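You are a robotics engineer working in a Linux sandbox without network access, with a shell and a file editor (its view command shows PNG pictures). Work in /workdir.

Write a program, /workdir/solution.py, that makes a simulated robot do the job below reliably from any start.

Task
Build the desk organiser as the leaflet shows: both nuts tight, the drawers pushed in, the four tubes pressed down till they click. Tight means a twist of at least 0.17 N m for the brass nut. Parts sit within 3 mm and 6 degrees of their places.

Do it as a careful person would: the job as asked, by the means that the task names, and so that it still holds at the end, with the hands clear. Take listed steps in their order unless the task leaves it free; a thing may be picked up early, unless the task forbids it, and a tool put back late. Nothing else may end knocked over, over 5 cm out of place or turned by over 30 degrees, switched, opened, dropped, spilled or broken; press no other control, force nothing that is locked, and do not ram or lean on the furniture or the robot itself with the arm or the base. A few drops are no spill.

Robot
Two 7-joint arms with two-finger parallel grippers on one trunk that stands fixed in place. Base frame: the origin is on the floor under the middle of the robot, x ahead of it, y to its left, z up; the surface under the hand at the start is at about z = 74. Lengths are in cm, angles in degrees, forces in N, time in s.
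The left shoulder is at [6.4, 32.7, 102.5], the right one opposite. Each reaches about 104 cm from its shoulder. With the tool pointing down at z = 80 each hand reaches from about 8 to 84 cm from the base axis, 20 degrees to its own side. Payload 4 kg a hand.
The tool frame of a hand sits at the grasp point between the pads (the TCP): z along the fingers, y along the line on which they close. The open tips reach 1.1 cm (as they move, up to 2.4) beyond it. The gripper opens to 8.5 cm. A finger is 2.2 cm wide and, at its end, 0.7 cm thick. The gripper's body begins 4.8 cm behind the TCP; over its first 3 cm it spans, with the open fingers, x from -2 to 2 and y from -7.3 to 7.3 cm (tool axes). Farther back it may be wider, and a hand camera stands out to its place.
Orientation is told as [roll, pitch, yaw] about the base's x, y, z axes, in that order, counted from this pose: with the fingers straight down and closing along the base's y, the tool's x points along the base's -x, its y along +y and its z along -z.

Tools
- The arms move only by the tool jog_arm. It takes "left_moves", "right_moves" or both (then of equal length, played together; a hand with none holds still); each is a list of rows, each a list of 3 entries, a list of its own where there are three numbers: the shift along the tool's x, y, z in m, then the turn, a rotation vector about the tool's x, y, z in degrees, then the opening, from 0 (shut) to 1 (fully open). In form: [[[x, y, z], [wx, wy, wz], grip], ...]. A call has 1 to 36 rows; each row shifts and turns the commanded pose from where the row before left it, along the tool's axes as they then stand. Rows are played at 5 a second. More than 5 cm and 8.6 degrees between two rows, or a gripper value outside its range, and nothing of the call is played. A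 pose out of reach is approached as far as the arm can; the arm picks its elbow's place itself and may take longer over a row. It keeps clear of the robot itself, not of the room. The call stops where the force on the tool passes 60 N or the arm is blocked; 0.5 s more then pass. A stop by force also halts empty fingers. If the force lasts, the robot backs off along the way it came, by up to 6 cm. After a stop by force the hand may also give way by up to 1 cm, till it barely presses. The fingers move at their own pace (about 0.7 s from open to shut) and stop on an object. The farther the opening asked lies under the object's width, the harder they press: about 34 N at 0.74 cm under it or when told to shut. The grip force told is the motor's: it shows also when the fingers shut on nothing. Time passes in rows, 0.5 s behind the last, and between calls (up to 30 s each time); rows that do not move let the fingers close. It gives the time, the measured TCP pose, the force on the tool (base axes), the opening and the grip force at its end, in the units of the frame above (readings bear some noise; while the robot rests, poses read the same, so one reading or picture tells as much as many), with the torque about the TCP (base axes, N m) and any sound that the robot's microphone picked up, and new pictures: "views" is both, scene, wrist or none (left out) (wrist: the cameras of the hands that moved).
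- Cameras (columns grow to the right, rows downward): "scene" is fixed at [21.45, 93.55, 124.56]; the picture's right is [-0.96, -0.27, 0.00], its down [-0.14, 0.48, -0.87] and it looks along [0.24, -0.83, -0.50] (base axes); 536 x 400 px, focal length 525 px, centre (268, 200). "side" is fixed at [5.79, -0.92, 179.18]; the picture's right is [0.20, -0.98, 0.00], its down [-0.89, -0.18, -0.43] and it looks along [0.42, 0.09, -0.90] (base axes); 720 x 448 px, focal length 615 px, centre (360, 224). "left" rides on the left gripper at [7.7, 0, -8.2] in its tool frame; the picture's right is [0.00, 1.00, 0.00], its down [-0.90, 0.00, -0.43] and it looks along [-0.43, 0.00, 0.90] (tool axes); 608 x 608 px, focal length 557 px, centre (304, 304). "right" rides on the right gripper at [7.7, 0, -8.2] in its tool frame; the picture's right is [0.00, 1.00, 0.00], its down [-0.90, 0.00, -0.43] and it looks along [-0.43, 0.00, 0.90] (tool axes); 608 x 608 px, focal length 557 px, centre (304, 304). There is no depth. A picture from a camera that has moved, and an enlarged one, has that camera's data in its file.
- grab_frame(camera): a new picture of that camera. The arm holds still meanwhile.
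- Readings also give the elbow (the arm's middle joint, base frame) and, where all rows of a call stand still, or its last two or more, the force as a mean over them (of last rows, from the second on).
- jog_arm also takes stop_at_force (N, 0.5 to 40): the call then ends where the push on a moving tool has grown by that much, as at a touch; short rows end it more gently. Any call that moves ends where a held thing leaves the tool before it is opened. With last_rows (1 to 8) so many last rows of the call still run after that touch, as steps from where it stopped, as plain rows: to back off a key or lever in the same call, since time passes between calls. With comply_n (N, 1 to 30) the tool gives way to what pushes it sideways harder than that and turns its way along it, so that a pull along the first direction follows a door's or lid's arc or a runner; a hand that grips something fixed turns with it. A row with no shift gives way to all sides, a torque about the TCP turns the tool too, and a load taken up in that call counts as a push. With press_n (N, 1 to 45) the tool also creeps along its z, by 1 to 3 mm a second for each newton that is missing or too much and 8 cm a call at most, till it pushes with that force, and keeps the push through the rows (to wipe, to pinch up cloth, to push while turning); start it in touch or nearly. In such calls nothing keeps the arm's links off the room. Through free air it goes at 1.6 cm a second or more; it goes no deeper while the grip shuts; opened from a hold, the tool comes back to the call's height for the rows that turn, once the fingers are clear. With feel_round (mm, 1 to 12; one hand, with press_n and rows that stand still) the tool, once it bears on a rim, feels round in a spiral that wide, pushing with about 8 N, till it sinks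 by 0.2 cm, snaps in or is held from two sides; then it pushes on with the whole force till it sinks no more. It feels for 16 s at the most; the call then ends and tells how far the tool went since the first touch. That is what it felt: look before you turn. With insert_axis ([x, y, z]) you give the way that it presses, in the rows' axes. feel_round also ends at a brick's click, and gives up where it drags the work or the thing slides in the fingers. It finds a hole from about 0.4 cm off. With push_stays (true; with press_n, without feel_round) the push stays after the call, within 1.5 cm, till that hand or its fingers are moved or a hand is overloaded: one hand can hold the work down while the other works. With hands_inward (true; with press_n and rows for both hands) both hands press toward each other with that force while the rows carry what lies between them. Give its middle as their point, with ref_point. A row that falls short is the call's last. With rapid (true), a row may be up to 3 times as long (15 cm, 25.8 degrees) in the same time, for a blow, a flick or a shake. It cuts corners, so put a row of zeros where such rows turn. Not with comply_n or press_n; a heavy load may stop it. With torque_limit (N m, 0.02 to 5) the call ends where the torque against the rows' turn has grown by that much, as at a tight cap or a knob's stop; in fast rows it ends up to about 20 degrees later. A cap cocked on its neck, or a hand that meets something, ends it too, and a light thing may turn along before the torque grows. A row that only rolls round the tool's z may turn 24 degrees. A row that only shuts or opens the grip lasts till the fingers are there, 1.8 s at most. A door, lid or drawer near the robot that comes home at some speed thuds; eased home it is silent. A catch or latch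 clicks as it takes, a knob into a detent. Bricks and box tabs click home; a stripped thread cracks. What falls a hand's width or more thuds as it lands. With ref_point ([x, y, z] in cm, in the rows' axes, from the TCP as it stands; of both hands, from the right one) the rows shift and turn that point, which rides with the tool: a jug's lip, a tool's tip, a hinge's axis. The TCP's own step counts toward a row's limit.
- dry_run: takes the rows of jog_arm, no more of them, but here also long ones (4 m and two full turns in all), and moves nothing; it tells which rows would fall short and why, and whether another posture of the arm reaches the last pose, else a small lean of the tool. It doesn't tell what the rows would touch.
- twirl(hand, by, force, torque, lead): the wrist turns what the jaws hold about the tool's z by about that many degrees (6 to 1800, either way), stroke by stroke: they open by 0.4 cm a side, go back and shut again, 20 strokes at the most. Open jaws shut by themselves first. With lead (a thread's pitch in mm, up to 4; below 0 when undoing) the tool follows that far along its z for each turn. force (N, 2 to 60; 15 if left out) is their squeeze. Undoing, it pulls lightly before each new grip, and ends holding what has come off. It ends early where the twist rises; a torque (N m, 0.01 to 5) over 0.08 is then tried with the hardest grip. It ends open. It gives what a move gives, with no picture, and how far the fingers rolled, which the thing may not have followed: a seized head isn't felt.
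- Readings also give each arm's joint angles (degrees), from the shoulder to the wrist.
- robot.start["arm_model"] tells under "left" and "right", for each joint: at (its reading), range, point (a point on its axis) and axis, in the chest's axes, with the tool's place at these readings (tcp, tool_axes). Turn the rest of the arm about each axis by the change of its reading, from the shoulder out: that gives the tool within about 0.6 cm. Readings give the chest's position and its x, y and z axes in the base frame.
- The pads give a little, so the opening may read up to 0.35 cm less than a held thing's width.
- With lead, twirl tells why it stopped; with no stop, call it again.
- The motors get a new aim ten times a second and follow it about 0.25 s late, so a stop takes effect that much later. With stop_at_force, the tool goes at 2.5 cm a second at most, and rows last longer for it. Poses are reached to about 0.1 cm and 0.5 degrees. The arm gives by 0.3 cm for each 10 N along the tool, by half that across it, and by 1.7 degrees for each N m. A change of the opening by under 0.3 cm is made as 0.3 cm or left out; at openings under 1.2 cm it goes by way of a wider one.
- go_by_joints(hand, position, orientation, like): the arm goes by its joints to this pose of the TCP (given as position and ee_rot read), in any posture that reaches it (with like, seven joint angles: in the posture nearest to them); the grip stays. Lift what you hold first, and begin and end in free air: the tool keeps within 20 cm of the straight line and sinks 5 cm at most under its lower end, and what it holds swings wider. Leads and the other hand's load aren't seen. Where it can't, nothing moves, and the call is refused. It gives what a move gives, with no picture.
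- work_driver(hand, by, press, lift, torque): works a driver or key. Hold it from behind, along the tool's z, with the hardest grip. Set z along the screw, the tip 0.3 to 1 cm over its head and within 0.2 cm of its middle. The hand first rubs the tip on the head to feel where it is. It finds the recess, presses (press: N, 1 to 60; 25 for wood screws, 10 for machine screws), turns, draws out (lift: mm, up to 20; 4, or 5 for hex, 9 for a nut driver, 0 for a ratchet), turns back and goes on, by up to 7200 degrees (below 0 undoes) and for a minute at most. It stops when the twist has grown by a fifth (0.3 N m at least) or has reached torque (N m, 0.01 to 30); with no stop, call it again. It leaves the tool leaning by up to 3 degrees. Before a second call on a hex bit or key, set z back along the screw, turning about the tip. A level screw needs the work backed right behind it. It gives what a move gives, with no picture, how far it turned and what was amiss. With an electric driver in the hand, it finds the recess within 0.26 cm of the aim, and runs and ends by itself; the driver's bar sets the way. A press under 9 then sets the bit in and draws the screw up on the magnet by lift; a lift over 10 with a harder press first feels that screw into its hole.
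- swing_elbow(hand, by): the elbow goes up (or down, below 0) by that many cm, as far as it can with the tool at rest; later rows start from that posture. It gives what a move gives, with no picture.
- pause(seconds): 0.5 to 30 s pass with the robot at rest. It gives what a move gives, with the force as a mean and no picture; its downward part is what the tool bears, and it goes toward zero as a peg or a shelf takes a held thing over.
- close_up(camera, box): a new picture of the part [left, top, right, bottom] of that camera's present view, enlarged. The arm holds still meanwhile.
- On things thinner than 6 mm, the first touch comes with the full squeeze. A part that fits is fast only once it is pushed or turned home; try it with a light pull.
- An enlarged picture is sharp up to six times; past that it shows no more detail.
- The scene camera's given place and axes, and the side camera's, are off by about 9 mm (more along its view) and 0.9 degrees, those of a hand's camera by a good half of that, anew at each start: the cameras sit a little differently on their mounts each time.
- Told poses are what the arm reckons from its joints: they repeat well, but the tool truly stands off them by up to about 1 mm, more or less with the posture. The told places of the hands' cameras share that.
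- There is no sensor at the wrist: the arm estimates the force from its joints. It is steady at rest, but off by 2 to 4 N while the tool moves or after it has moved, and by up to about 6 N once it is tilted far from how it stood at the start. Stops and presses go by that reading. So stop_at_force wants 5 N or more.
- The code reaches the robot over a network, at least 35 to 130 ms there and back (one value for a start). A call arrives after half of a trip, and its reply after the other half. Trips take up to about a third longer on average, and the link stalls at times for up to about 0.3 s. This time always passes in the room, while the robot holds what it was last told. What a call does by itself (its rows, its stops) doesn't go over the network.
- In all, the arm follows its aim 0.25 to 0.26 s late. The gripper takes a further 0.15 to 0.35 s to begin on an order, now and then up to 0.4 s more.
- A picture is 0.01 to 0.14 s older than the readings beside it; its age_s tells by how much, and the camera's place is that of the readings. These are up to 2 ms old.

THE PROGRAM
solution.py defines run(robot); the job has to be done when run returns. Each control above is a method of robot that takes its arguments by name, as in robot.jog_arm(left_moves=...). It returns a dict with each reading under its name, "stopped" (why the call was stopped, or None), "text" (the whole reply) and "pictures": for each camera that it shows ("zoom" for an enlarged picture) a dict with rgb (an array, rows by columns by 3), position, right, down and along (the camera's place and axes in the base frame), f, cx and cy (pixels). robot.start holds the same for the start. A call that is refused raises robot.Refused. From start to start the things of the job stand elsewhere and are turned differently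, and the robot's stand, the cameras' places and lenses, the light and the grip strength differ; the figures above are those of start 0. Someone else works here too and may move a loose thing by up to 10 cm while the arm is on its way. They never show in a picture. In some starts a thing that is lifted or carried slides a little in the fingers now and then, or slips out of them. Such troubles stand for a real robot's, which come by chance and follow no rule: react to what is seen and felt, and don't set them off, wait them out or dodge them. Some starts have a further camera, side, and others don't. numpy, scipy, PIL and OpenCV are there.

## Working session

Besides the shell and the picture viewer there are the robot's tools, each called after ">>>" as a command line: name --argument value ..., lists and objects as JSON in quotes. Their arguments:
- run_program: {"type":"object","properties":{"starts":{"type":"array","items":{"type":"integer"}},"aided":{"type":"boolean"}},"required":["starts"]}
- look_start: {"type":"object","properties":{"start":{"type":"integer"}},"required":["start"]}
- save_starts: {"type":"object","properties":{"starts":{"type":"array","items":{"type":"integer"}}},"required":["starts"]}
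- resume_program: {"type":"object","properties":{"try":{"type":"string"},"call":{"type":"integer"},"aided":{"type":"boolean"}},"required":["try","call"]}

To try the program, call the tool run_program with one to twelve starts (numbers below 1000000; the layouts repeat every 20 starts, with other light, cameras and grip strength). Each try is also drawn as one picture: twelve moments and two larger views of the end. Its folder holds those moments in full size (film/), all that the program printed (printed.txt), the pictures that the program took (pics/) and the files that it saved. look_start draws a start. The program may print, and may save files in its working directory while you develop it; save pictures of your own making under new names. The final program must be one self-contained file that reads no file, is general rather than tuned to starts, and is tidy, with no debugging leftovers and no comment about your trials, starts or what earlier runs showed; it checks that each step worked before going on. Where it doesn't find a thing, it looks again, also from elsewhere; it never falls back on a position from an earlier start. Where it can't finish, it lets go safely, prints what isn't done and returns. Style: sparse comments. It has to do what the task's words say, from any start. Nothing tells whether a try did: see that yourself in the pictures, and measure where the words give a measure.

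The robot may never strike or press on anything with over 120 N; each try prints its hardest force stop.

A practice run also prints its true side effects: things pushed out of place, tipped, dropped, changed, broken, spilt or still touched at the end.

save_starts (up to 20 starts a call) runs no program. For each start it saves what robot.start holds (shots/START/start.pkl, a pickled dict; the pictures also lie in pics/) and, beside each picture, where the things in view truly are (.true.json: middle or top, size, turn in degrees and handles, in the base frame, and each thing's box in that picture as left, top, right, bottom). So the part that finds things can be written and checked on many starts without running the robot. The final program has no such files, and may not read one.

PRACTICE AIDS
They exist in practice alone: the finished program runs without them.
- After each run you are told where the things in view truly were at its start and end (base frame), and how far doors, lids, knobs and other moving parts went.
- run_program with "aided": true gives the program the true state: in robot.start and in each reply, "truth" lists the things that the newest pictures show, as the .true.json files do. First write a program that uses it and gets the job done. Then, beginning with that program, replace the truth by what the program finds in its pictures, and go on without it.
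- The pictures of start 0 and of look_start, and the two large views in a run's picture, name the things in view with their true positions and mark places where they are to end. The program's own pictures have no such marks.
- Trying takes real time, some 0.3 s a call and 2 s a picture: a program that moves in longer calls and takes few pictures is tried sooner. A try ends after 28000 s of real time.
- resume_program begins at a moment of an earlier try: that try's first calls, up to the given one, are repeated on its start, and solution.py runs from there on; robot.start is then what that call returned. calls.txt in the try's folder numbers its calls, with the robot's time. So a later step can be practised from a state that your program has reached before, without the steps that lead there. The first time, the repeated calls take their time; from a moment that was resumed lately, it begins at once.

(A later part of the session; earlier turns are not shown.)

View /workdir/tmp/a.png

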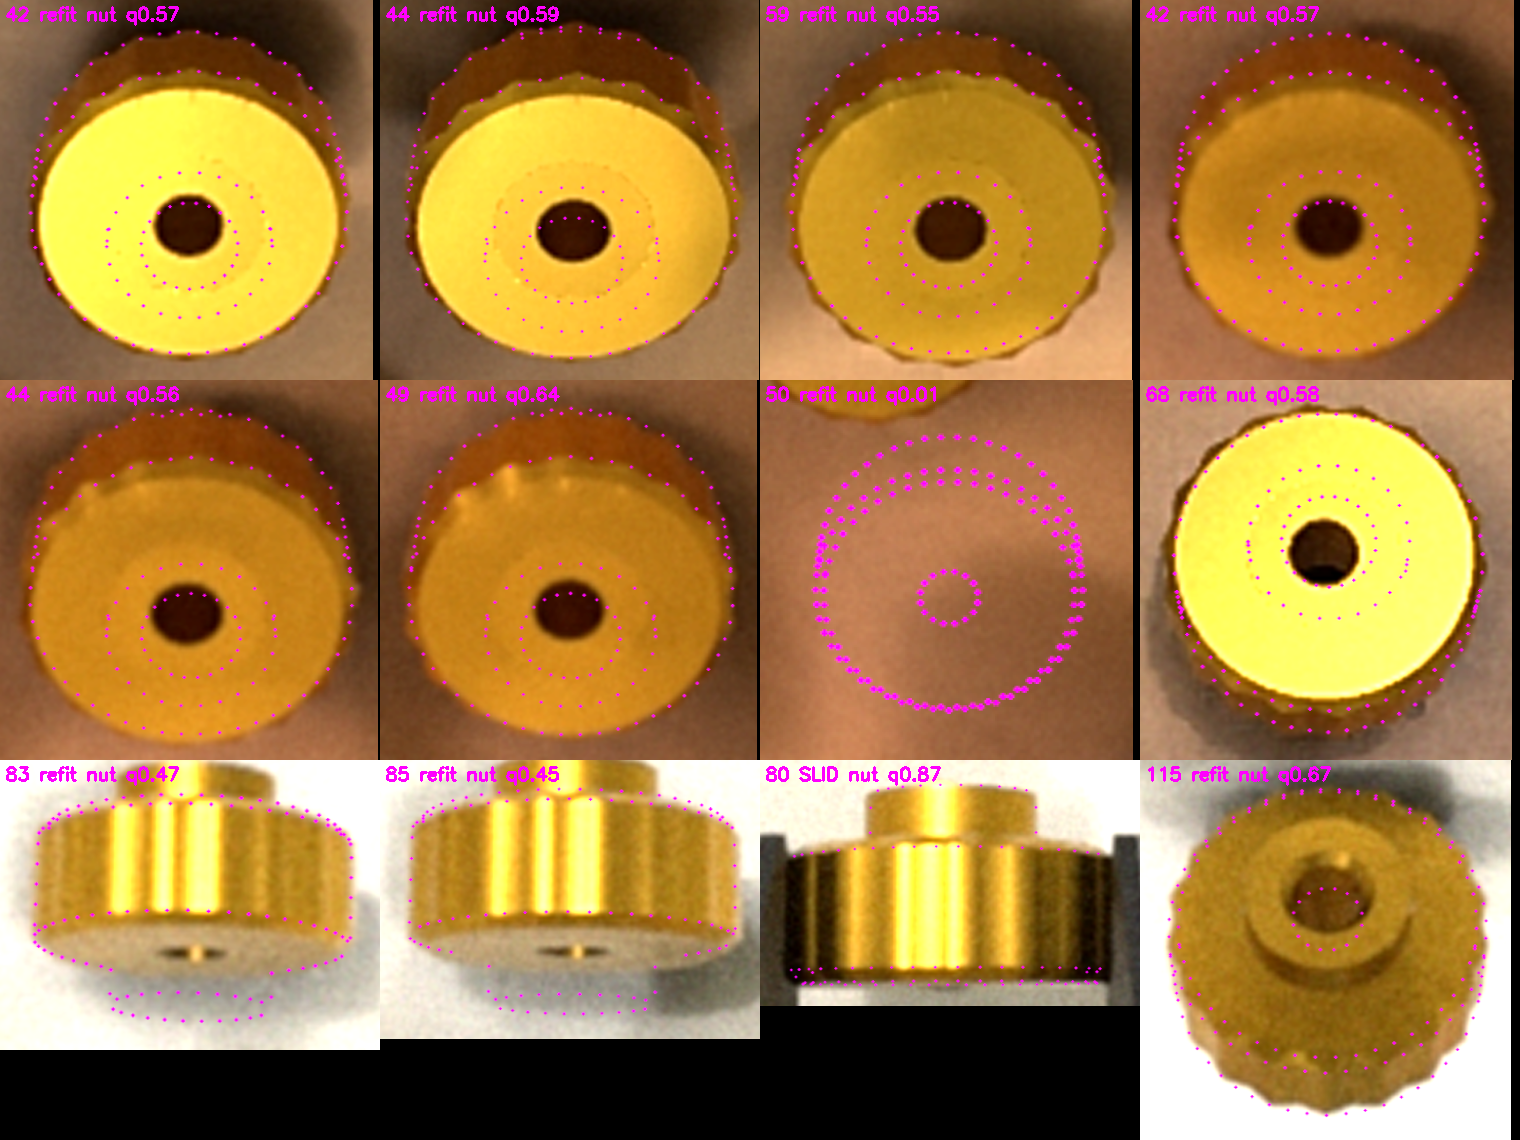

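```bash
cd /workdir && wc -l src/*.py && cat src/a_math.py src/b_arm.py src/c_hand.py
```

```text
   138 src/a_math.py
    83 src/b_arm.py
   206 src/c_hand.py
   244 src/d_parts.py
   328 src/e_vision.py
   220 src/f_world.py
   163 src/g_grasps.py
   183 src/h_eyes.py
   176 src/i_handling.py
   395 src/j_builder.py
  2136 total
"""Builds the desk organiser from its leaflet with two arms and their hand cameras."""
import contextlib
import copy
import functools
import itertools
import re

import cv2
import numpy as np
from scipy.optimize import least_squares
from scipy.spatial.transform import Rotation

X, Y, Z = np.eye(3)
DOWN = np.diag([-1.0, 1.0, -1.0])


class Trouble(Exception):
    """A step did not work."""


class Dropped(Trouble):
    """A part has left the fingers."""


class Blocked(Trouble):
    """No hand gets at a part."""


class Lost(Trouble):
    """The organiser has moved."""


def vec(*values):
    return np.array(values, float)


def norm(v):
    return float(np.linalg.norm(v))


def unit(v):
    return v / (np.linalg.norm(v, axis=-1, keepdims=True) + 1e-12)


def turn(axis, degrees=1.0):
    return cv2.Rodrigues(np.radians(degrees) * np.asarray(axis, float))[0]


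def turn_of(R):
    return Rotation.from_matrix(R).as_rotvec(degrees=True)


def wrap(degrees, period=360.0):
    return (degrees + period / 2) % period - period / 2


def heading(v):
    return float(np.degrees(np.arctan2(v[1], v[0])))


def angle(a, b):
    return float(np.degrees(np.arccos(np.clip(unit(a) @ unit(b), -1, 1))))


def aligning(a, b):
    """The least turn that takes direction a to direction b."""
    return turn(unit(np.cross(a, b)), angle(a, b))


class Pose:
    """A rigid frame: place p (cm) and axes R."""

    def __init__(self, p=(0, 0, 0), R=None):
        self.p = np.array(p, float)
        self.R = np.eye(3) if R is None else np.array(R, float)

    def __matmul__(self, other):
        if isinstance(other, Pose):
            return Pose(self.R @ other.p + self.p, self.R @ other.R)
        return np.asarray(other, float) @ self.R.T + self.p

    @property
    def inv(self):
        return Pose(-self.R.T @ self.p, self.R.T)

    @property
    def yaw(self):
        return heading(self.R[:, 0])

    @property
    def tilt(self):
        return angle(self.R[:, 2], Z)

    def shifted(self, by):
        return Pose(self.p + by, self.R)

    def up(self, by):
        return self.shifted(by * Z)

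    def at_height(self, z):
        return self.up(z - self.p[2])

    def along(self, by):
        return self.shifted(by * self.R[:, 2])

    def nudged(self, d):
        """Shifted (cm) and turned (degrees) along its own axes."""
        return self @ Pose(d[:3], turn(d[3:]))

    def offset(self, other):
        d = self.inv @ other
        return np.r_[d.p, turn_of(d.R)]

    def gap(self, other):
        d = self.offset(other)
        return norm(d[:3]), norm(d[3:])


def flat(x, y, z, yaw=0.0):
    return Pose((x, y, z), turn(Z, yaw))


def tool_pose(p, yaw=0.0, pitch=0.0):
    return Pose(p, turn(Z, yaw) @ turn(Y, pitch) @ DOWN)


def between(a, b, laps=0, step=4.5, degrees=8.0):
    """Even steps from a to b; laps adds whole turns about the vertical."""
    quat = Rotation.from_matrix(b.R @ a.R.T).as_quat()
    spin = wrap(2 * np.degrees(np.arctan2(quat[2], quat[3]))) + 360 * laps
    lean = turn_of(turn(Z, -spin) @ b.R @ a.R.T)
    n = int(np.ceil(max(norm(b.p - a.p) / step, np.hypot(spin, norm(lean)) / degrees, 1e-6)))
    return [Pose(a.p + t * (b.p - a.p), turn(Z, t * spin) @ turn(lean, t) @ a.R)
            for t in np.arange(1, n + 1) / n]


def through(poses, **limits):
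    return [p for a, b in zip(poses, poses[1:]) for p in between(a, b, **limits)]


ELBOW_FLOOR, WRIST = 100.0, 31.0


class Arm:
    """Kinematics of one arm, from the model that the robot gives."""

    def __init__(self, model, chest):
        self.zero = np.array(model["at"], float)
        self.low, self.high = np.array(model["range"], float).T
        self.points = chest @ np.array(model["point"], float)
        self.axes = unit(np.array(model["axis"], float) @ chest.R.T)
        self.tool = chest @ Pose(model["tcp"], Rotation.from_matrix(np.array(model["tool_axes"]).T).as_matrix())
        self.shoulder = self.points[1]

    def stretch(self, tool):
        """From the shoulder to the wrist."""
        return tool.along(-WRIST).p - self.shoulder

    def forward(self, q):
        R, t = np.eye(3), np.zeros(3)
        points, axes = np.empty((7, 3)), np.empty((7, 3))
        for i, (point, axis, d) in enumerate(zip(self.points, self.axes, q - self.zero)):
            points[i], axes[i] = R @ point + t, R @ axis
            R = R @ turn(axis, d)
            t = points[i] - R @ point
        return Pose(R @ self.tool.p + t, R @ self.tool.R), points, axes

    def margin(self, q):
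        room = np.minimum(q - self.low, self.high - q)
        return float(min(room.min(), room[3] if q[3] > 70 else room[3] - 14))

    def solve(self, q, goal, rounds=8, relax=2.0):
        """Joint angles near q that reach the goal, drifting off the limits; None if there are none."""
        q = np.array(q, float)
        for k in range(rounds):
            pose, points, axes = self.forward(q)
            error = np.r_[(goal.p - pose.p) / 30, cv2.Rodrigues(goal.R @ pose.R.T)[0].ravel()]
            size = norm(error)
            if size < 2e-3 and k:
                return q
            J = np.vstack([np.cross(axes, pose.p - points).T / 30, axes.T])
            push = (np.exp((self.low - q) / 15) - np.exp((q - self.high) / 15)) * 4
            push[1] -= np.sign(q[1]) * np.clip((abs(q[1]) - 55) / 60, 0, 1)
            push = np.radians(np.clip(push, -1, 1) * relax) * (k < rounds - 4 and (k == 0 or size > 0.02))
            free = np.ones(7)
            for _ in range(3):
                A = J * free
                inverse = A.T @ np.linalg.inv(A @ A.T + 1e-4 * np.eye(6))
                dq = np.degrees(push * free + inverse @ (error * min(1, 0.5 / (size + 1e-9)) - A @ push))
                stuck = ((q <= self.low) & (dq < 0)) | ((q >= self.high) & (dq > 0))
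                if not stuck.any():
                    break
                free[stuck] = 0
            q = np.clip(q + dq * min(1, 30 / (abs(dq).max() + 1e-9)), self.low, self.high)
        return None

    def follow(self, q, poses):
        """The end posture and the least room to a joint limit along the poses; room is negative if they can't be followed."""
        room = 90.0
        for pose in poses:
            nxt = self.solve(q, pose)
            if nxt is None or abs(nxt - q).max() > 35 or self.forward(nxt)[1][3][2] < ELBOW_FLOOR:
                return q, -1.0
            q = nxt
            room = min(room, self.margin(q))
        return q, room

    def postures(self, goal):
        """Different joint solutions for a pose, with the elbow up."""
        bearing = np.sign(self.axes[0][2]) * heading(self.stretch(goal))
        found = []
        for swing, flip, wrist, roll in itertools.product((0, -55, 55), (1, -1), (1, -1), (-90, 90)):
            q = vec(bearing - swing * 0.6, 35, swing, 85, -swing * 0.4, 75, roll)
            if flip < 0:
                q[:3] = q[0] + 180, -q[1], q[2] + 180
            if wrist < 0:
                q[4:6] = q[4] + 180, -q[5]
            q = self.solve(np.clip(wrap(q), self.low + 3, self.high - 3), goal, rounds=30, relax=4.0)
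            if q is not None and all(abs(q - other).max() > 20 for other in found):
                found.append(q)
        return [q for q in found if self.forward(q)[1][3][2] > ELBOW_FLOOR + 8]


FULL_OPENING = 8.5
CAMERA = Pose((7.7, 0, -8.2), turn(Y, -25.4) @ turn(Z, 90))


def view_pose(target, distance, yaw=0.0, pitch=0.0):
    """The tool pose from which the hand's camera looks at the target."""
    R = tool_pose((0, 0, 0), yaw, pitch).R
    return Pose(target - R @ (distance * CAMERA.R[:, 2] + CAMERA.p), R)


class Hand:
    """One arm with its gripper and camera; keeps the commanded pose, since the rows are steps from it."""

    def __init__(self, robot, side):
        self.robot, self.side = robot, side
        self.sign = 1 if side == "left" else -1
        start = robot.start
        self.arm = Arm(start["arm_model"][side], Pose(start["chest position"], np.array(start["chest axes"]).T))
        self.load, self.held, self.grasp = None, None, None
        self.mount, self.white, self.clicks = CAMERA, None, 0
        self.read(start)
        self.aim, self.readings, self.opening = self.pose, 1, self.width

    def read(self, reply):
        def get(key):
            return np.array(reply[f"{self.side}_{key}"], float)

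        self.clicks += bool(re.search("heard:.*(snap|click)", reply.get("text", "")))
        self.pose = Pose(get("position"), Rotation.from_euler("xyz", get("ee_rot"), degrees=True).as_matrix() @ DOWN)
        self.q, self.force = get("joint angles"), get("force")
        self.width, self.finger_force = float(get("width")), float(get("finger_force"))
        if self.load and self.width < min(self.grasp.width, 2.0) / 2:
            self.reckon(afresh=True)
            raise Dropped(f"the {self.load.kind} slipped out of the fingers")
        return reply

    def reckon(self, afresh=False):
        """The arm comes to rest a little off its commanded pose; the running mean of the readings tells that pose."""
        self.readings = 1 if afresh else min(self.readings + 1, 4)
        self.aim = self.aim.nudged(self.aim.offset(self.pose) / self.readings)

    def look(self):
        picture = self.robot.grab_frame(camera=self.side)["pictures"][self.side]
        return View(picture, self.pose.p, self.mount, self.width, self.white)

    def call(self, control, **arguments):
        """A control that moves the hand by itself."""
        reply = self.read(getattr(self.robot, control)(hand=self.side, **arguments))
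        self.reckon(afresh=True)
        return reply

    def rows(self, poses):
        grip = float(np.clip(self.opening / FULL_OPENING, 0, 1))
        steps = [a.offset(b) for a, b in zip([self.aim] + poses, poses)]
        return [[(d[:3] / 100).tolist(), d[3:].tolist(), grip] for d in steps]

    def play(self, poses, **options):
        """Plays the poses as rows; tells whether they ran without a stop."""
        for i in range(0, len(poses), 36):
            part = poses[i:i + 36]
            reply = self.read(self.robot.jog_arm(**{self.side + "_moves": self.rows(part)}, **options))
            if reply["stopped"] or (i + 36 < len(poses) and self.pose.gap(part[-1])[0] > 2.0):
                self.reckon(afresh=True)
                return False
            self.aim = part[-1]
        return True

    def travel(self, poses):
        """Plays poses through free air and makes sure of the last."""
        for _ in range(2):
            ran = self.play(poses)
            shift, twist = self.pose.gap(poses[-1])
            self.reckon(afresh=not ran or shift > 0.3 or twist > 1.2)
            if not ran or (shift < 0.35 and twist < 1.5):
                break
            poses = between(self.aim, poses[-1], step=2) + poses[-1:]
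        if not ran or shift > 1.0 or twist > 3.0:
            raise Trouble(f"the {self.side} hand was stopped on its way")

    def move(self, *goals, step=3.0):
        self.travel(through([self.aim, *goals], step=step))

    def touch(self, goal, force, step=0.2):
        """Moves toward the goal till it meets that force, and lets up where it has not got there."""
        way = unit(goal.p - self.aim.p)
        ran = self.play(between(self.aim, goal, step=step), stop_at_force=force)
        got = goal.shifted(way * ((self.pose.p - goal.p) @ way))
        if not ran:
            self.aim = got
        elif norm(got.p - goal.p) > 0.4:
            self.play(between(goal, got))

    def wiggle(self, radius, depth):
        """Circles on the spot while it bears down, so that a chamfer finds its hole."""
        middle = self.aim.up(-depth)
        ring = [Pose(middle.p + radius * turn(Z, a) @ X, turn(Z, 3 * radius * np.sin(np.radians(1.5 * a))) @ middle.R)
                for a in range(0, 720, 30)]
        self.play([middle, *ring, middle])

    def settle(self, goal, points=(0, 0, 0), way=Z):
        """In free air: steps up to the goal again till these points of the tool are in line with their places."""
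        for _ in range(8):
            self.play(between(self.aim, goal.up(0.4).nudged([0, 0, 0, 0, 0, 1.2])) + [goal, goal])
            self.reckon()
            if abs(np.cross(self.pose @ points - goal @ points, way)).max() < 0.05:
                break

    def set_opening(self, opening):
        if abs(opening - self.opening) > 0.05:
            self.opening = opening
            self.play([self.aim])

    def strain(self, tool):
        """How awkward a tool pose is for this arm; infinite where it is out of reach."""
        stretch, tilt = norm(self.arm.stretch(tool)), angle(tool.R[:, 2], -Z)
        if not 27 < stretch < 72.6 or tilt > 63:
            return np.inf
        return ((tilt / 30) ** 2 + 0.45 * (1 + tool.R[0, 0]) + (max(stretch - 67, 0) / 4) ** 2
                + (max(36 - stretch, 0) / 6) ** 2 + 0.01 * max(-self.sign * tool.p[1], 0))

    def within_reach(self, tool, pivot):
        """The pose, leaned about the pivot till the arm reaches it."""
        for _ in range(12):
            stretch = self.arm.stretch(tool)
            if norm(stretch) < 69:
                break
            R = turn(unit(np.cross(stretch, Z)), 4)
            tool = Pose(pivot + R @ (tool.p - pivot), R @ tool.R)
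        return tool

    def reaches(self, poses):
        few = poses[::-1][::len(poses) // 34 + 1][::-1]
        try:
            return "fall short" not in self.robot.dry_run(**{self.side + "_moves": self.rows(few)})["text"]
        except self.robot.Refused:
            return True

    @staticmethod
    def routes(start, goal, safe):
        lift, over = (p.at_height(max(p.p[2], safe)) for p in (start, goal))
        for laps in (0, 1, -1):
            across = between(lift, over, laps)
            if laps == 0 or len(across) <= 42:
                yield between(start, lift) + across + between(over, goal, step=2.5)

    def station(self, R):
        """A pose in free air on the arm's own side."""
        return Pose(vec(40, 26 * self.sign, 108) + 12 * R[:, 2] * (1, 1, 0), R)

    def postures_for(self, goal, then, safe):
        """Postures at the station from which the goal and the poses after it can be reached, best first."""
        station = self.station(goal.R)
        path = through([station, goal.at_height(max(goal.p[2], safe)), goal, *then], step=7, degrees=12)
        outward = self.sign * unit(np.cross(Z, self.arm.stretch(station)))
        scored = []
        for q in self.arm.postures(station):
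            swing = outward @ (self.arm.forward(q)[1][3] - self.arm.shoulder)
            room = min(self.arm.follow(q, path)[1], self.arm.margin(q)) if swing > -5 else -1
            if room >= 0:
                scored.append((min(room, 30) - 0.4 * abs(swing - 12) - 0.02 * abs(q - self.q).max(), room, q))
        return [s[1:] for s in sorted(scored, key=lambda s: -s[0])]

    def can_go(self, goal, then, safe):
        later = through([goal, *then], step=7, degrees=12)
        return (any(self.arm.follow(self.q, route + later)[1] >= 0 for route in self.routes(self.aim, goal, safe))
                or bool(self.postures_for(goal, then, safe)))

    def route(self, goal, then, safe):
        """A way to the goal, if need be after a change of posture, that leaves the poses after it in reach."""
        later = through([goal, *then], step=7, degrees=12)

        def direct(need):
            for route in self.routes(self.aim, goal, safe):
                if self.arm.follow(self.q, route + later)[1] >= need and self.reaches(route + later):
                    return route

        route, postures = direct(0 if self.load else 5), None
        for need in (5, 0):
            if not route and not need:
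                route = direct(0)
            if not route and postures is None:
                postures = self.postures_for(goal, then, safe)
            for q in [q for room, q in postures if (room >= 5) == bool(need)][:3] if not route else ():
                if not route and self.change_posture(self.station(goal.R), q):
                    route = direct(0)
        return route

    def go(self, goal, then=(), safe=100.0):
        """Travels to the goal, no lower than safe on the way across."""
        route = self.route(goal, then, safe) or (len(then) > 2 and self.route(goal, then[:2], safe))
        if not route:
            raise Trouble(f"the {self.side} hand does not reach {np.round(goal.p)}")
        self.travel(route + [goal])

    def change_posture(self, goal, q):
        lift = self.aim.at_height(max(self.aim.p[2], 100.0))
        if norm(self.aim.p - self.station(lift.R).p) > 1:
            self.move(lift, self.station(lift.R))
        rpy = Rotation.from_matrix(goal.R @ DOWN).as_euler("xyz", degrees=True)
        try:
            self.call("go_by_joints", position=goal.p.tolist(), orientation=rpy.tolist(), like=q.tolist())
        except self.robot.Refused:
            return False
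        return self.pose.gap(goal)[0] < 2
```

```bash
cd /workdir && cat src/g_grasps.py src/h_eyes.py
```

```text
class Grasp:
    """A way to hold a part: the tips end depth beyond the point, and the pads' middle lies aside of it."""

    def __init__(self, point, closing, approach, depth, width, spare, cost=0.0, fine=True, aside=0.0):
        R = np.array([np.cross(closing, approach), closing, approach]).T
        self.point = np.array(point, float)
        self.tool = Pose(self.point + R @ vec(aside, 0, depth - tip_reach(width)), R)
        self.width, self.opening, self.cost, self.fine = width, min(width + spare, FULL_OPENING), cost, fine


def leaning(point, closing, approach, leans, depth, width, spare, cost=0.0, fine=True, aside=0.0):
    """Grasps that lean about the closing line, each with the camera on either side."""
    return [Grasp(point, way * closing, turn(closing, lean) @ approach, depth, width, spare, cost, fine, way * aside)
            for lean in leans for way in (1, -1)]


def by_edges(point, closing, width, aside=0.0):
    return [g for face in (Y, -Y) for g in leaning(point, closing, face, (0, 20, -20), 0.24, width, 1.4, 1, False, aside)]


@functools.lru_cache(maxsize=None)
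def grasps(kind):
    few, many = (0, 15, -15, 30, -30), (0, 15, -15, 30, -30, 42, -42)
    if kind == "wall":
        found = (leaning((0, 0, 2.4), Y, -Z, many, 0.8, 0.6, 1.8) + leaning((3.2, 0, 2.4), Y, -Z, (20, 35, 50), 0.6, 0.6, 1.8, 2)
                 + by_edges((0, 0, 2.1), Z, 4.2) + by_edges((-2.8, 0, 2.1), Z, 5.8))
    elif kind == "cheek":
        found = (leaning((0, 0, 2.2), Y, -Z, many, 0.7, 0.6, 1.0) + leaning((0, 0, 3.4), Y, -Z, few, 0.3, 0.6, 1.0, 3)
                 + leaning((1.0, 0, 3.0), Y, -Z, (20, 35, 50), 0.7, 0.6, 1.0, 1.5) + by_edges((0, 0, 1.3), X, 4.2))
    elif kind == "divider":
        found = (leaning((0, 0, 5.4), Y, -Z, many, 0.7, 0.6, 1.8) + leaning((2.8, 0, 5.4), Y, -Z, (20, 35, 50), 0.6, 0.6, 1.8, 2)
                 + by_edges((-3.2, 0, 3.75), Z, 7.5, 0.5))
    elif kind == "deck":
        found = leaning((0, 0, 5.6), Y, -Z, few, 0.7, 0.6, 2.4)
    elif kind == "drawer":
        found = [g for side in (1, -1) for g in leaning((-2.4, 4.33 * side, 2.5), Y, -Z, (0, -15), 0.7, 0.4, 1.6)
                 + leaning((-4.29, 2.3 * side, 2.5), X, -Z, (0,), 0.7, 0.44, 1.6, 0.5)]
    elif kind == "reel":
        found = (leaning((0, 0, 0), X, -Z, (0, 12, -12), 0.7, 4.8, 1.4) + leaning((0, 0, 1.6), Y, -Z, (0,), 0.25, 1.9, 1.2, 2)
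                 + leaning((0, 0, 0), X, -Z, (30, 45, 60), 0.4, 4.8, 1.4, 1, False))
    elif kind == "nut":
        found = (leaning((0, 0, 0.9), Y, -Z, (0,), 0.4, 2.45, 1.3, 3) + leaning((0, 0, 0.9), Y, -Z, (0,), 0.68, 2.45, 1.3)
                 + leaning((0, 0, 0.9), Y, -Z, (15,), 0.3, 2.45, 1.3, 3, False)
                 + leaning((0, 0, 0.9), Y, -Z, (42, 50), 0.2, 2.45, 1.3, 0, False, 0.25)
                 + leaning((0, 0, 0.9), Y, -Z, (120, 125), 0.15, 2.45, 1.3, 0, False, -0.76))
    else:
        length = TUBE_LENGTHS[kind]
        found = (leaning((0, 0, length - 1.8), Y, -Z, (0, 15, 28), 0.9, 2.95, 1.0)
                 + leaning((0, 0, 1.3), Y, -Z, (90, 105), 0.9, 2.95, 1.6, 0, False)
                 + leaning((0, 0, 1.3), Y, -Z, (90,), 0.35, 2.95, 0.8, 1, False)
                 + [g for z, cost in ((1.3, 1.5), (length / 2, 4), (length - 1.3, 4))
                    for g in leaning((0, 0, z), turn(Z, 7.5) @ Y, -Z, (90,), 0.28, 2.95, 0.7, cost, False)]
                 + leaning((0, 0, length / 2 - 0.4), Z, -X, (0,), 0.6, length + 0.8, 1.4, 4, False))
    return [g for g in found if room_between(gripper(g.opening), g.tool, SHAPES[kind], Pose()) > 0.1]


@functools.lru_cache(maxsize=None)
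def likenesses(kind):
    """The turns that leave a part as it is."""
    half = Pose(R=turn(Z, 180))
    if kind in ROUND:
        spins = [Pose(R=turn(ROUND[kind], a)) for a in range(0, 360, 15)]
        return spins + [half @ s for s in spins] if kind == "reel" else spins
    if kind == "wall":
        over = Pose(WALL_HEIGHT * Z, turn(Y, 180))
        return [Pose(), half, over, half @ over]
    return [Pose(), half] if kind in ("cheek", "divider") else [Pose()]


def squared_up(kind, pose):
    """The same pose of a round part, spun so that a level grasp is among its likenesses."""
    if kind not in ROUND:
        return pose
    axis, level = pose.R @ ROUND[kind], np.cross(Z, pose.R @ ROUND[kind])
    if norm(level) < 0.15:
        return pose
    mine = pose.R @ (X if kind == "reel" else Y)
    return Pose(pose.p, turn(axis, np.degrees(np.arctan2(np.cross(mine, level) @ axis, mine @ level))) @ pose.R)


class Stance:
    """A hand at a part that lies, or is to lie, at a pose."""

    def __init__(self, hand, grasp, pose, cost):
        self.hand, self.grasp, self.pose, self.cost = hand, grasp, pose, cost
        self.tool = pose @ grasp.tool
        self.hover = self.tool.along(-HOVER)


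HOVER = 6.5


class Planner:
    """Finds stances that the arms reach and that keep the grippers off everything else."""

    def __init__(self, world, hands):
        self.world, self.hands = world, hands

    def stances(self, kind, poses, hand, grasp, skip, most=1):
        options = [p @ like for p in poses for like in likenesses(kind)]
        options = sorted(((hand.strain(p @ grasp.tool), i) for i, p in enumerate(options)), key=lambda o: o[0]), options
        found = []
        for strain, i in options[0]:
            if strain == np.inf or (len(found) >= most and strain + grasp.cost > found[most - 1].cost):
                break
            stance = Stance(hand, grasp, options[1][i], strain + grasp.cost)
            if hand.strain(stance.hover) == np.inf:
                continue
            room = self.room(stance, skip)
            if room > 0.1:
                stance.cost += 3 * max(0.55 - room, 0) / 0.45
                found = sorted(found + [stance], key=lambda s: s.cost)
        return found[:most]

    def room(self, stance, skip):
        grasp, tool = stance.grasp, stance.tool
        room = self.world.room(gripper(grasp.opening), tool, skip)
        for shape, pose in ((gripper(grasp.width), tool), (gripper(grasp.opening), tool.along(-2)),
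                            (gripper(grasp.opening), stance.hover), (gripper(grasp.opening), stance.hover.up(4))):
            if room > 0.1:
                room = min(room, self.world.room(shape, pose, skip))
        return room

    def picks(self, thing, pose=None):
        pose = squared_up(thing.kind, pose or thing.pose)
        return [s for hand in self.hands for grasp in grasps(thing.kind)
                for s in self.stances(thing.kind, [pose], hand, grasp, [thing], 3)]

    def direct(self, thing, picks, goals, fine=True):
        """Pairs of stances in which one hand takes the thing to one of the goals, best first."""
        pairs, places = [], {}
        for pick in sorted(picks, key=lambda s: s.cost):
            key = pick.hand, pick.grasp
            if (pick.grasp.fine or not fine) and not (len(pairs) > 5 and pick.cost > pairs[5][0]):
                if key not in places:
                    places[key] = self.stances(thing.kind, goals, *key, [thing], 3)
                pairs += [(pick.cost + place.cost + pick.tool.gap(place.tool)[1] / 150, pick, place) for place in places[key]]
                pairs.sort(key=lambda p: p[0])
        return [p[1:] for p in pairs]

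    def meetings(self, kind, pick, spot):
        """Stances of both hands in which the other hand takes the part over in a fine grasp, best first."""
        giver, taker = pick.hand, next(h for h in self.hands if h is not pick.hand)
        a, found = pick.grasp.tool, []
        for grasp, like in itertools.product([g for g in grasps(kind) if g.fine], likenesses(kind)):
            b = like @ grasp.tool
            down, across = unit(a.R[:, 2] + b.R[:, 2]), unit(a.R[:, 2] - b.R[:, 2])
            if not 50 < angle(a.R[:, 2], b.R[:, 2]) < 125:
                continue
            for yaw, lean in itertools.product((0, 25, -25), (0, -20)):
                R = (turn(Z, yaw) @ turn(Y, lean) @ np.array([-Z, -giver.sign * Y, -giver.sign * X]).T
                     @ np.array([down, across, np.cross(down, across)]))
                pose = Pose(spot - R @ SHAPES[kind].middle, R)
                cost = giver.strain(pose @ a) + taker.strain(pose @ b) + grasp.cost + abs(yaw) / 100
                if cost < np.inf:
                    found.append((cost, Stance(giver, pick.grasp, pose, 0), Stance(taker, grasp, pose @ like, 0)))
        for _, give, take in sorted(found, key=lambda f: f[0]):
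            if all(room_between(gripper(p), give.tool.along(-i), gripper(q), take.tool.along(-j)) > 0.35
                   for p, i, q, j in ((give.grasp.width, 0, take.grasp.opening, 0), (give.grasp.opening, 0, take.grasp.width, 0),
                                      (give.grasp.width, 0, take.grasp.opening, 3), (give.grasp.opening, 3, take.grasp.width, 0))):
                yield give, take


KIT = {"divider": 1, "reel": 1, "wall": 3, "cheek": 2, "drawer": 2, "blue": 1, "pink": 1, "green": 1, "yellow": 1, "nut": 2}


class Eyes:
    """Moving about over the table, and keeping the world up to date."""

    def __init__(self, robot):
        self.robot, self.world = robot, World()
        self.hands = self.left, self.right = Hand(robot, "left"), Hand(robot, "right")
        self.floor = self.deck = self.spare = None

    def other(self, hand):
        return self.right if hand is self.left else self.left

    def headroom(self, hand, start, goal):
        """The TCP's height at which the hand and its load pass over what stands between the two poses."""
        points = gripper(hand.width).corners
        if hand.load:
            points = np.vstack([points, hand.held @ hand.load.shape.corners])
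        path = [start] + between(start, goal, step=3)
        points = np.vstack([points @ p.R.T for p in path])
        points = points[np.argsort(-np.hypot(*points[:, :2].T))]
        reach, low = np.hypot(*points[:, :2].T) + (3 if hand.load else 10), np.minimum.accumulate(points[:, 2])
        need = self.world.table - low[-1]
        for thing in self.world.things:
            hull = thing.pose @ thing.shape.hull
            gaps = np.min([np.hypot(*(hull - p.p)[:, :2].T) for p in path], axis=0)
            over = np.searchsorted(-reach, -gaps)
            if thing.kind != "leaflet":
                need = (hull[:, 2] - low[over - 1])[over > 0].max(initial=need)
        return need + 2.0

    def go(self, hand, goal, then=(), alone=True):
        if alone:
            self.park(self.other(hand))
        hand.go(goal, then, self.headroom(hand, hand.aim, goal))

    def park(self, hand):
        spot = vec(30, 46 * hand.sign, 106)
        if norm(hand.aim.p - spot) > 3:
            upright = aligning(hand.aim.R[:, 2], -Z) @ hand.aim.R
            level = tool_pose(spot, heading(-upright[:, 0]))
            try:
                self.go(hand, level, alone=False)
            except Trouble:
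                self.go(hand, tool_pose(spot), alone=False)

    def look_at(self, hand, target, distance, yaw=0.0, pitch=0.0):
        self.go(hand, hand.within_reach(view_pose(target, distance, yaw, pitch), target))
        return hand.look()

    def looker(self, spot):
        """The free hand that is nearer to the spot, with its fingers out of the way."""
        hand = min(self.hands, key=lambda h: norm(h.arm.shoulder - spot) + 1000 * bool(h.load))
        hand.set_opening(FULL_OPENING)
        return hand

    def watch(self, busy, target, bearing):
        """Brings the free hand's camera to look at the busy hand's work, from about that bearing on its own side."""
        hand, options = self.other(busy), []
        for yaw, pitch, distance in itertools.product(range(20, 111, 15), (-30, -20, -10, 0), (31, 35, 39, 44)):
            pose = view_pose(target, distance, self.floor.pose.yaw - hand.sign * yaw, pitch)
            options.append((hand.strain(pose) + ((pitch + 28) / 14) ** 2 + ((yaw - bearing) / 25) ** 2 + distance / 6, pose))
        for cost, pose in sorted(options, key=lambda o: o[0]):
            if (cost < np.inf and room_between(gripper(FULL_OPENING), pose, gripper(busy.width), busy.pose, 7) > 6
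                    and self.world.room(gripper(FULL_OPENING), pose) > 1.4 and hand.can_go(pose, [], 92)):
                hand.set_opening(FULL_OPENING)
                self.go(hand, pose, alone=False)
                return hand
        raise Trouble(f"the {hand.side} camera cannot look at the work")

    def in_the_way(self, loads=True):
        """The grippers and what they hold, as blockers."""
        return ([(gripper(h.width), h.pose, 0.15) for h in self.hands]
                + [(h.load.shape, h.pose @ h.held, 0.12) for h in self.hands if h.load and loads])

    def survey(self):
        world = self.world
        world.things.clear()
        for hand in self.hands:
            hand.set_opening(FULL_OPENING)
            hand.move(hand.aim.at_height(max(hand.aim.p[2], 104)))
        self.find_floor_and_deck()
        flats, views, heights = [self.floor, self.deck], [], []
        for hand in self.hands:
            middle = (self.floor.middle + self.deck.middle) / 2 + vec(0, 3 * hand.sign, -3.5)
            mine = []
            for yaw, pitch in ((0, -8), (-65, 0), (-20, 25), (55, 0), (25, -15), (-40, 10), (80, 10)):
                mine.append(self.look_at(hand, middle, 36, yaw * hand.sign, pitch))
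                if len(mine) >= 4:
                    hand.mount, poses, agreed = calibrate(hand.mount, mine, flats)
                    if agreed >= 4:
                        break
            else:
                raise Trouble(f"the {hand.side} camera's pictures do not agree")
            hand.white = white_of([v.rgb for v in mine])
            for thing, pose in zip(flats, poses):
                thing.pose = pose
            heights.append(poses[0].p[2])
            world.table = np.mean(heights)
            views += self.look_over(hand)
        self.spare, self.floor.seat = self.deck.pose.p, Pose()
        world.add("leaflet", flat(*(self.floor.pose.p + 11 * X)))
        self.stock(views)

    def find_floor_and_deck(self):
        for hand, target in ((self.left, (50, 2)), (self.right, (48, -14)), (self.left, (48, 20)), (self.right, (62, 0))):
            view = self.look_at(hand, vec(*target, self.world.table), 52, 0, 5)
            for kind in ("deck", "floor"):
                if not self.world.all(kind):
                    fits = self.world.find(kind, [view], (20, -45), (85, 45), yaws=(-45, 45), loose=True)
                    if fits and fits[0].quality > 0.62 and fits[0].count > 250:
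                        self.world.add(kind, flat(*fits[0].pose.p[:2], self.world.table, fits[0].pose.yaw))
            if self.world.all("floor") and self.world.all("deck"):
                self.floor, self.deck = self.world.all("floor") + self.world.all("deck")
                return
        raise Trouble("the floor and the deck were not found")

    def look_over(self, hand):
        """Pictures of the table on the hand's side of the floor."""
        base = vec(*self.floor.pose.p[:2], self.world.table + 2)
        spots = ((-8, 28, 44, 0, 10), (-5, 31, 34, -50, 5)) if hand is self.left else ((-7, -31, 44, 0, 10), (4, -33, 44, 45, 5))
        return [self.look_at(hand, base + vec(x, y, 0), *rest) for x, y, *rest in spots]

    def stock(self, views):
        """Enters the boards and the loose parts that the pictures show."""
        middle = self.floor.pose.p[:2]
        for low, high in (((-32, 10), (22, 52)), ((-32, -52), (22, -10))):
            pose = self.world.find_board(views, middle + low, middle + high)
            if pose:
                self.world.add("board", pose)
        for kind, count in KIT.items():
            for loose in (False, True):
                missing = count - len(self.world.all(kind))
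                for fit in self.world.find(kind, views, middle - (30, 52), middle + (26, 48), count=missing, loose=loose) if missing else ():
                    self.world.add(kind, fit.pose)

    def seek(self, kind, near=None):
        """Looks for a loose part: round where it was last, then over the whole table."""
        base = self.floor.pose.p
        spots = ([] if near is None else [(near, 30)]) + [(base + vec(x, y, 0), 42) for x, y in
                                                          ((-8, 0), (-7, 29), (-8, -30), (8, -36), (8, 10), (-12, -44))]
        for spot, distance in spots:
            spot = vec(*spot[:2], self.world.table + 1)
            hand = self.looker(spot)
            views = [self.look_at(hand, spot, distance, yaw * hand.sign, 15) for yaw in (10, -50)]
            for fit in self.world.find(kind, views, spot[:2] - distance / 2, spot[:2] + distance / 2, loose=True):
                return self.world.add(kind, fit.pose)
        raise Trouble(f"no loose {kind} is to be seen")

    def fix_base(self, view):
        """Finds the organiser again in a picture."""
        world, extra = self.world, self.in_the_way()
        fit = world.fit_organiser(self.floor.pose, [view], extra)
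        if fit.support < 0.8:
            fits = [world.fit_organiser(pose, [view], extra, 0.25) for pose in shoves(view, fit.shape, self.floor.pose, fit.blockers)]
            best = max(fits + [world.fit_organiser(fit.pose, [view], extra, slack=4)], key=lambda f: f.support)
            fit = best if best.support > fit.support + 0.05 else fit
        if fit.support < 0.62 or fit.count < 20:
            raise Lost("the organiser is not where it was")
        self.move_base(fit.pose)

    def find_base(self):
        """Looks for the organiser round where it was last."""
        last, top = self.floor.pose, self.deck if self.deck.seat else self.floor
        spots = lifted(grid(last.p[:2] - 13, last.p[:2] + 13, 1.0), last.p[2])
        hand = self.looker(last.p)
        for yaw, pitch in ((0, 5), (45, 10), (-45, 10)):
            view = self.look_at(hand, last.p + 3 * Z, 44, yaw, pitch)
            found = search(view, top.shape, top.seat, last.yaw + np.arange(-35, 36, 3.5), spots, 1.0)
            fits = [self.world.fit_organiser(pose @ top.seat.inv, [view], reach=0.8) for _, pose in found[:4]]
            fit = max(fits, key=lambda f: f.support, default=None)
            if fit and fit.support > 0.72:
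                return self.move_base(self.world.fit_organiser(fit.pose, [view]).pose)
        raise Trouble("the organiser is not to be seen")

    def move_base(self, pose):
        self.floor.pose = pose
        for thing in self.world.things:
            if thing.seat:
                thing.pose = pose @ thing.seat
```

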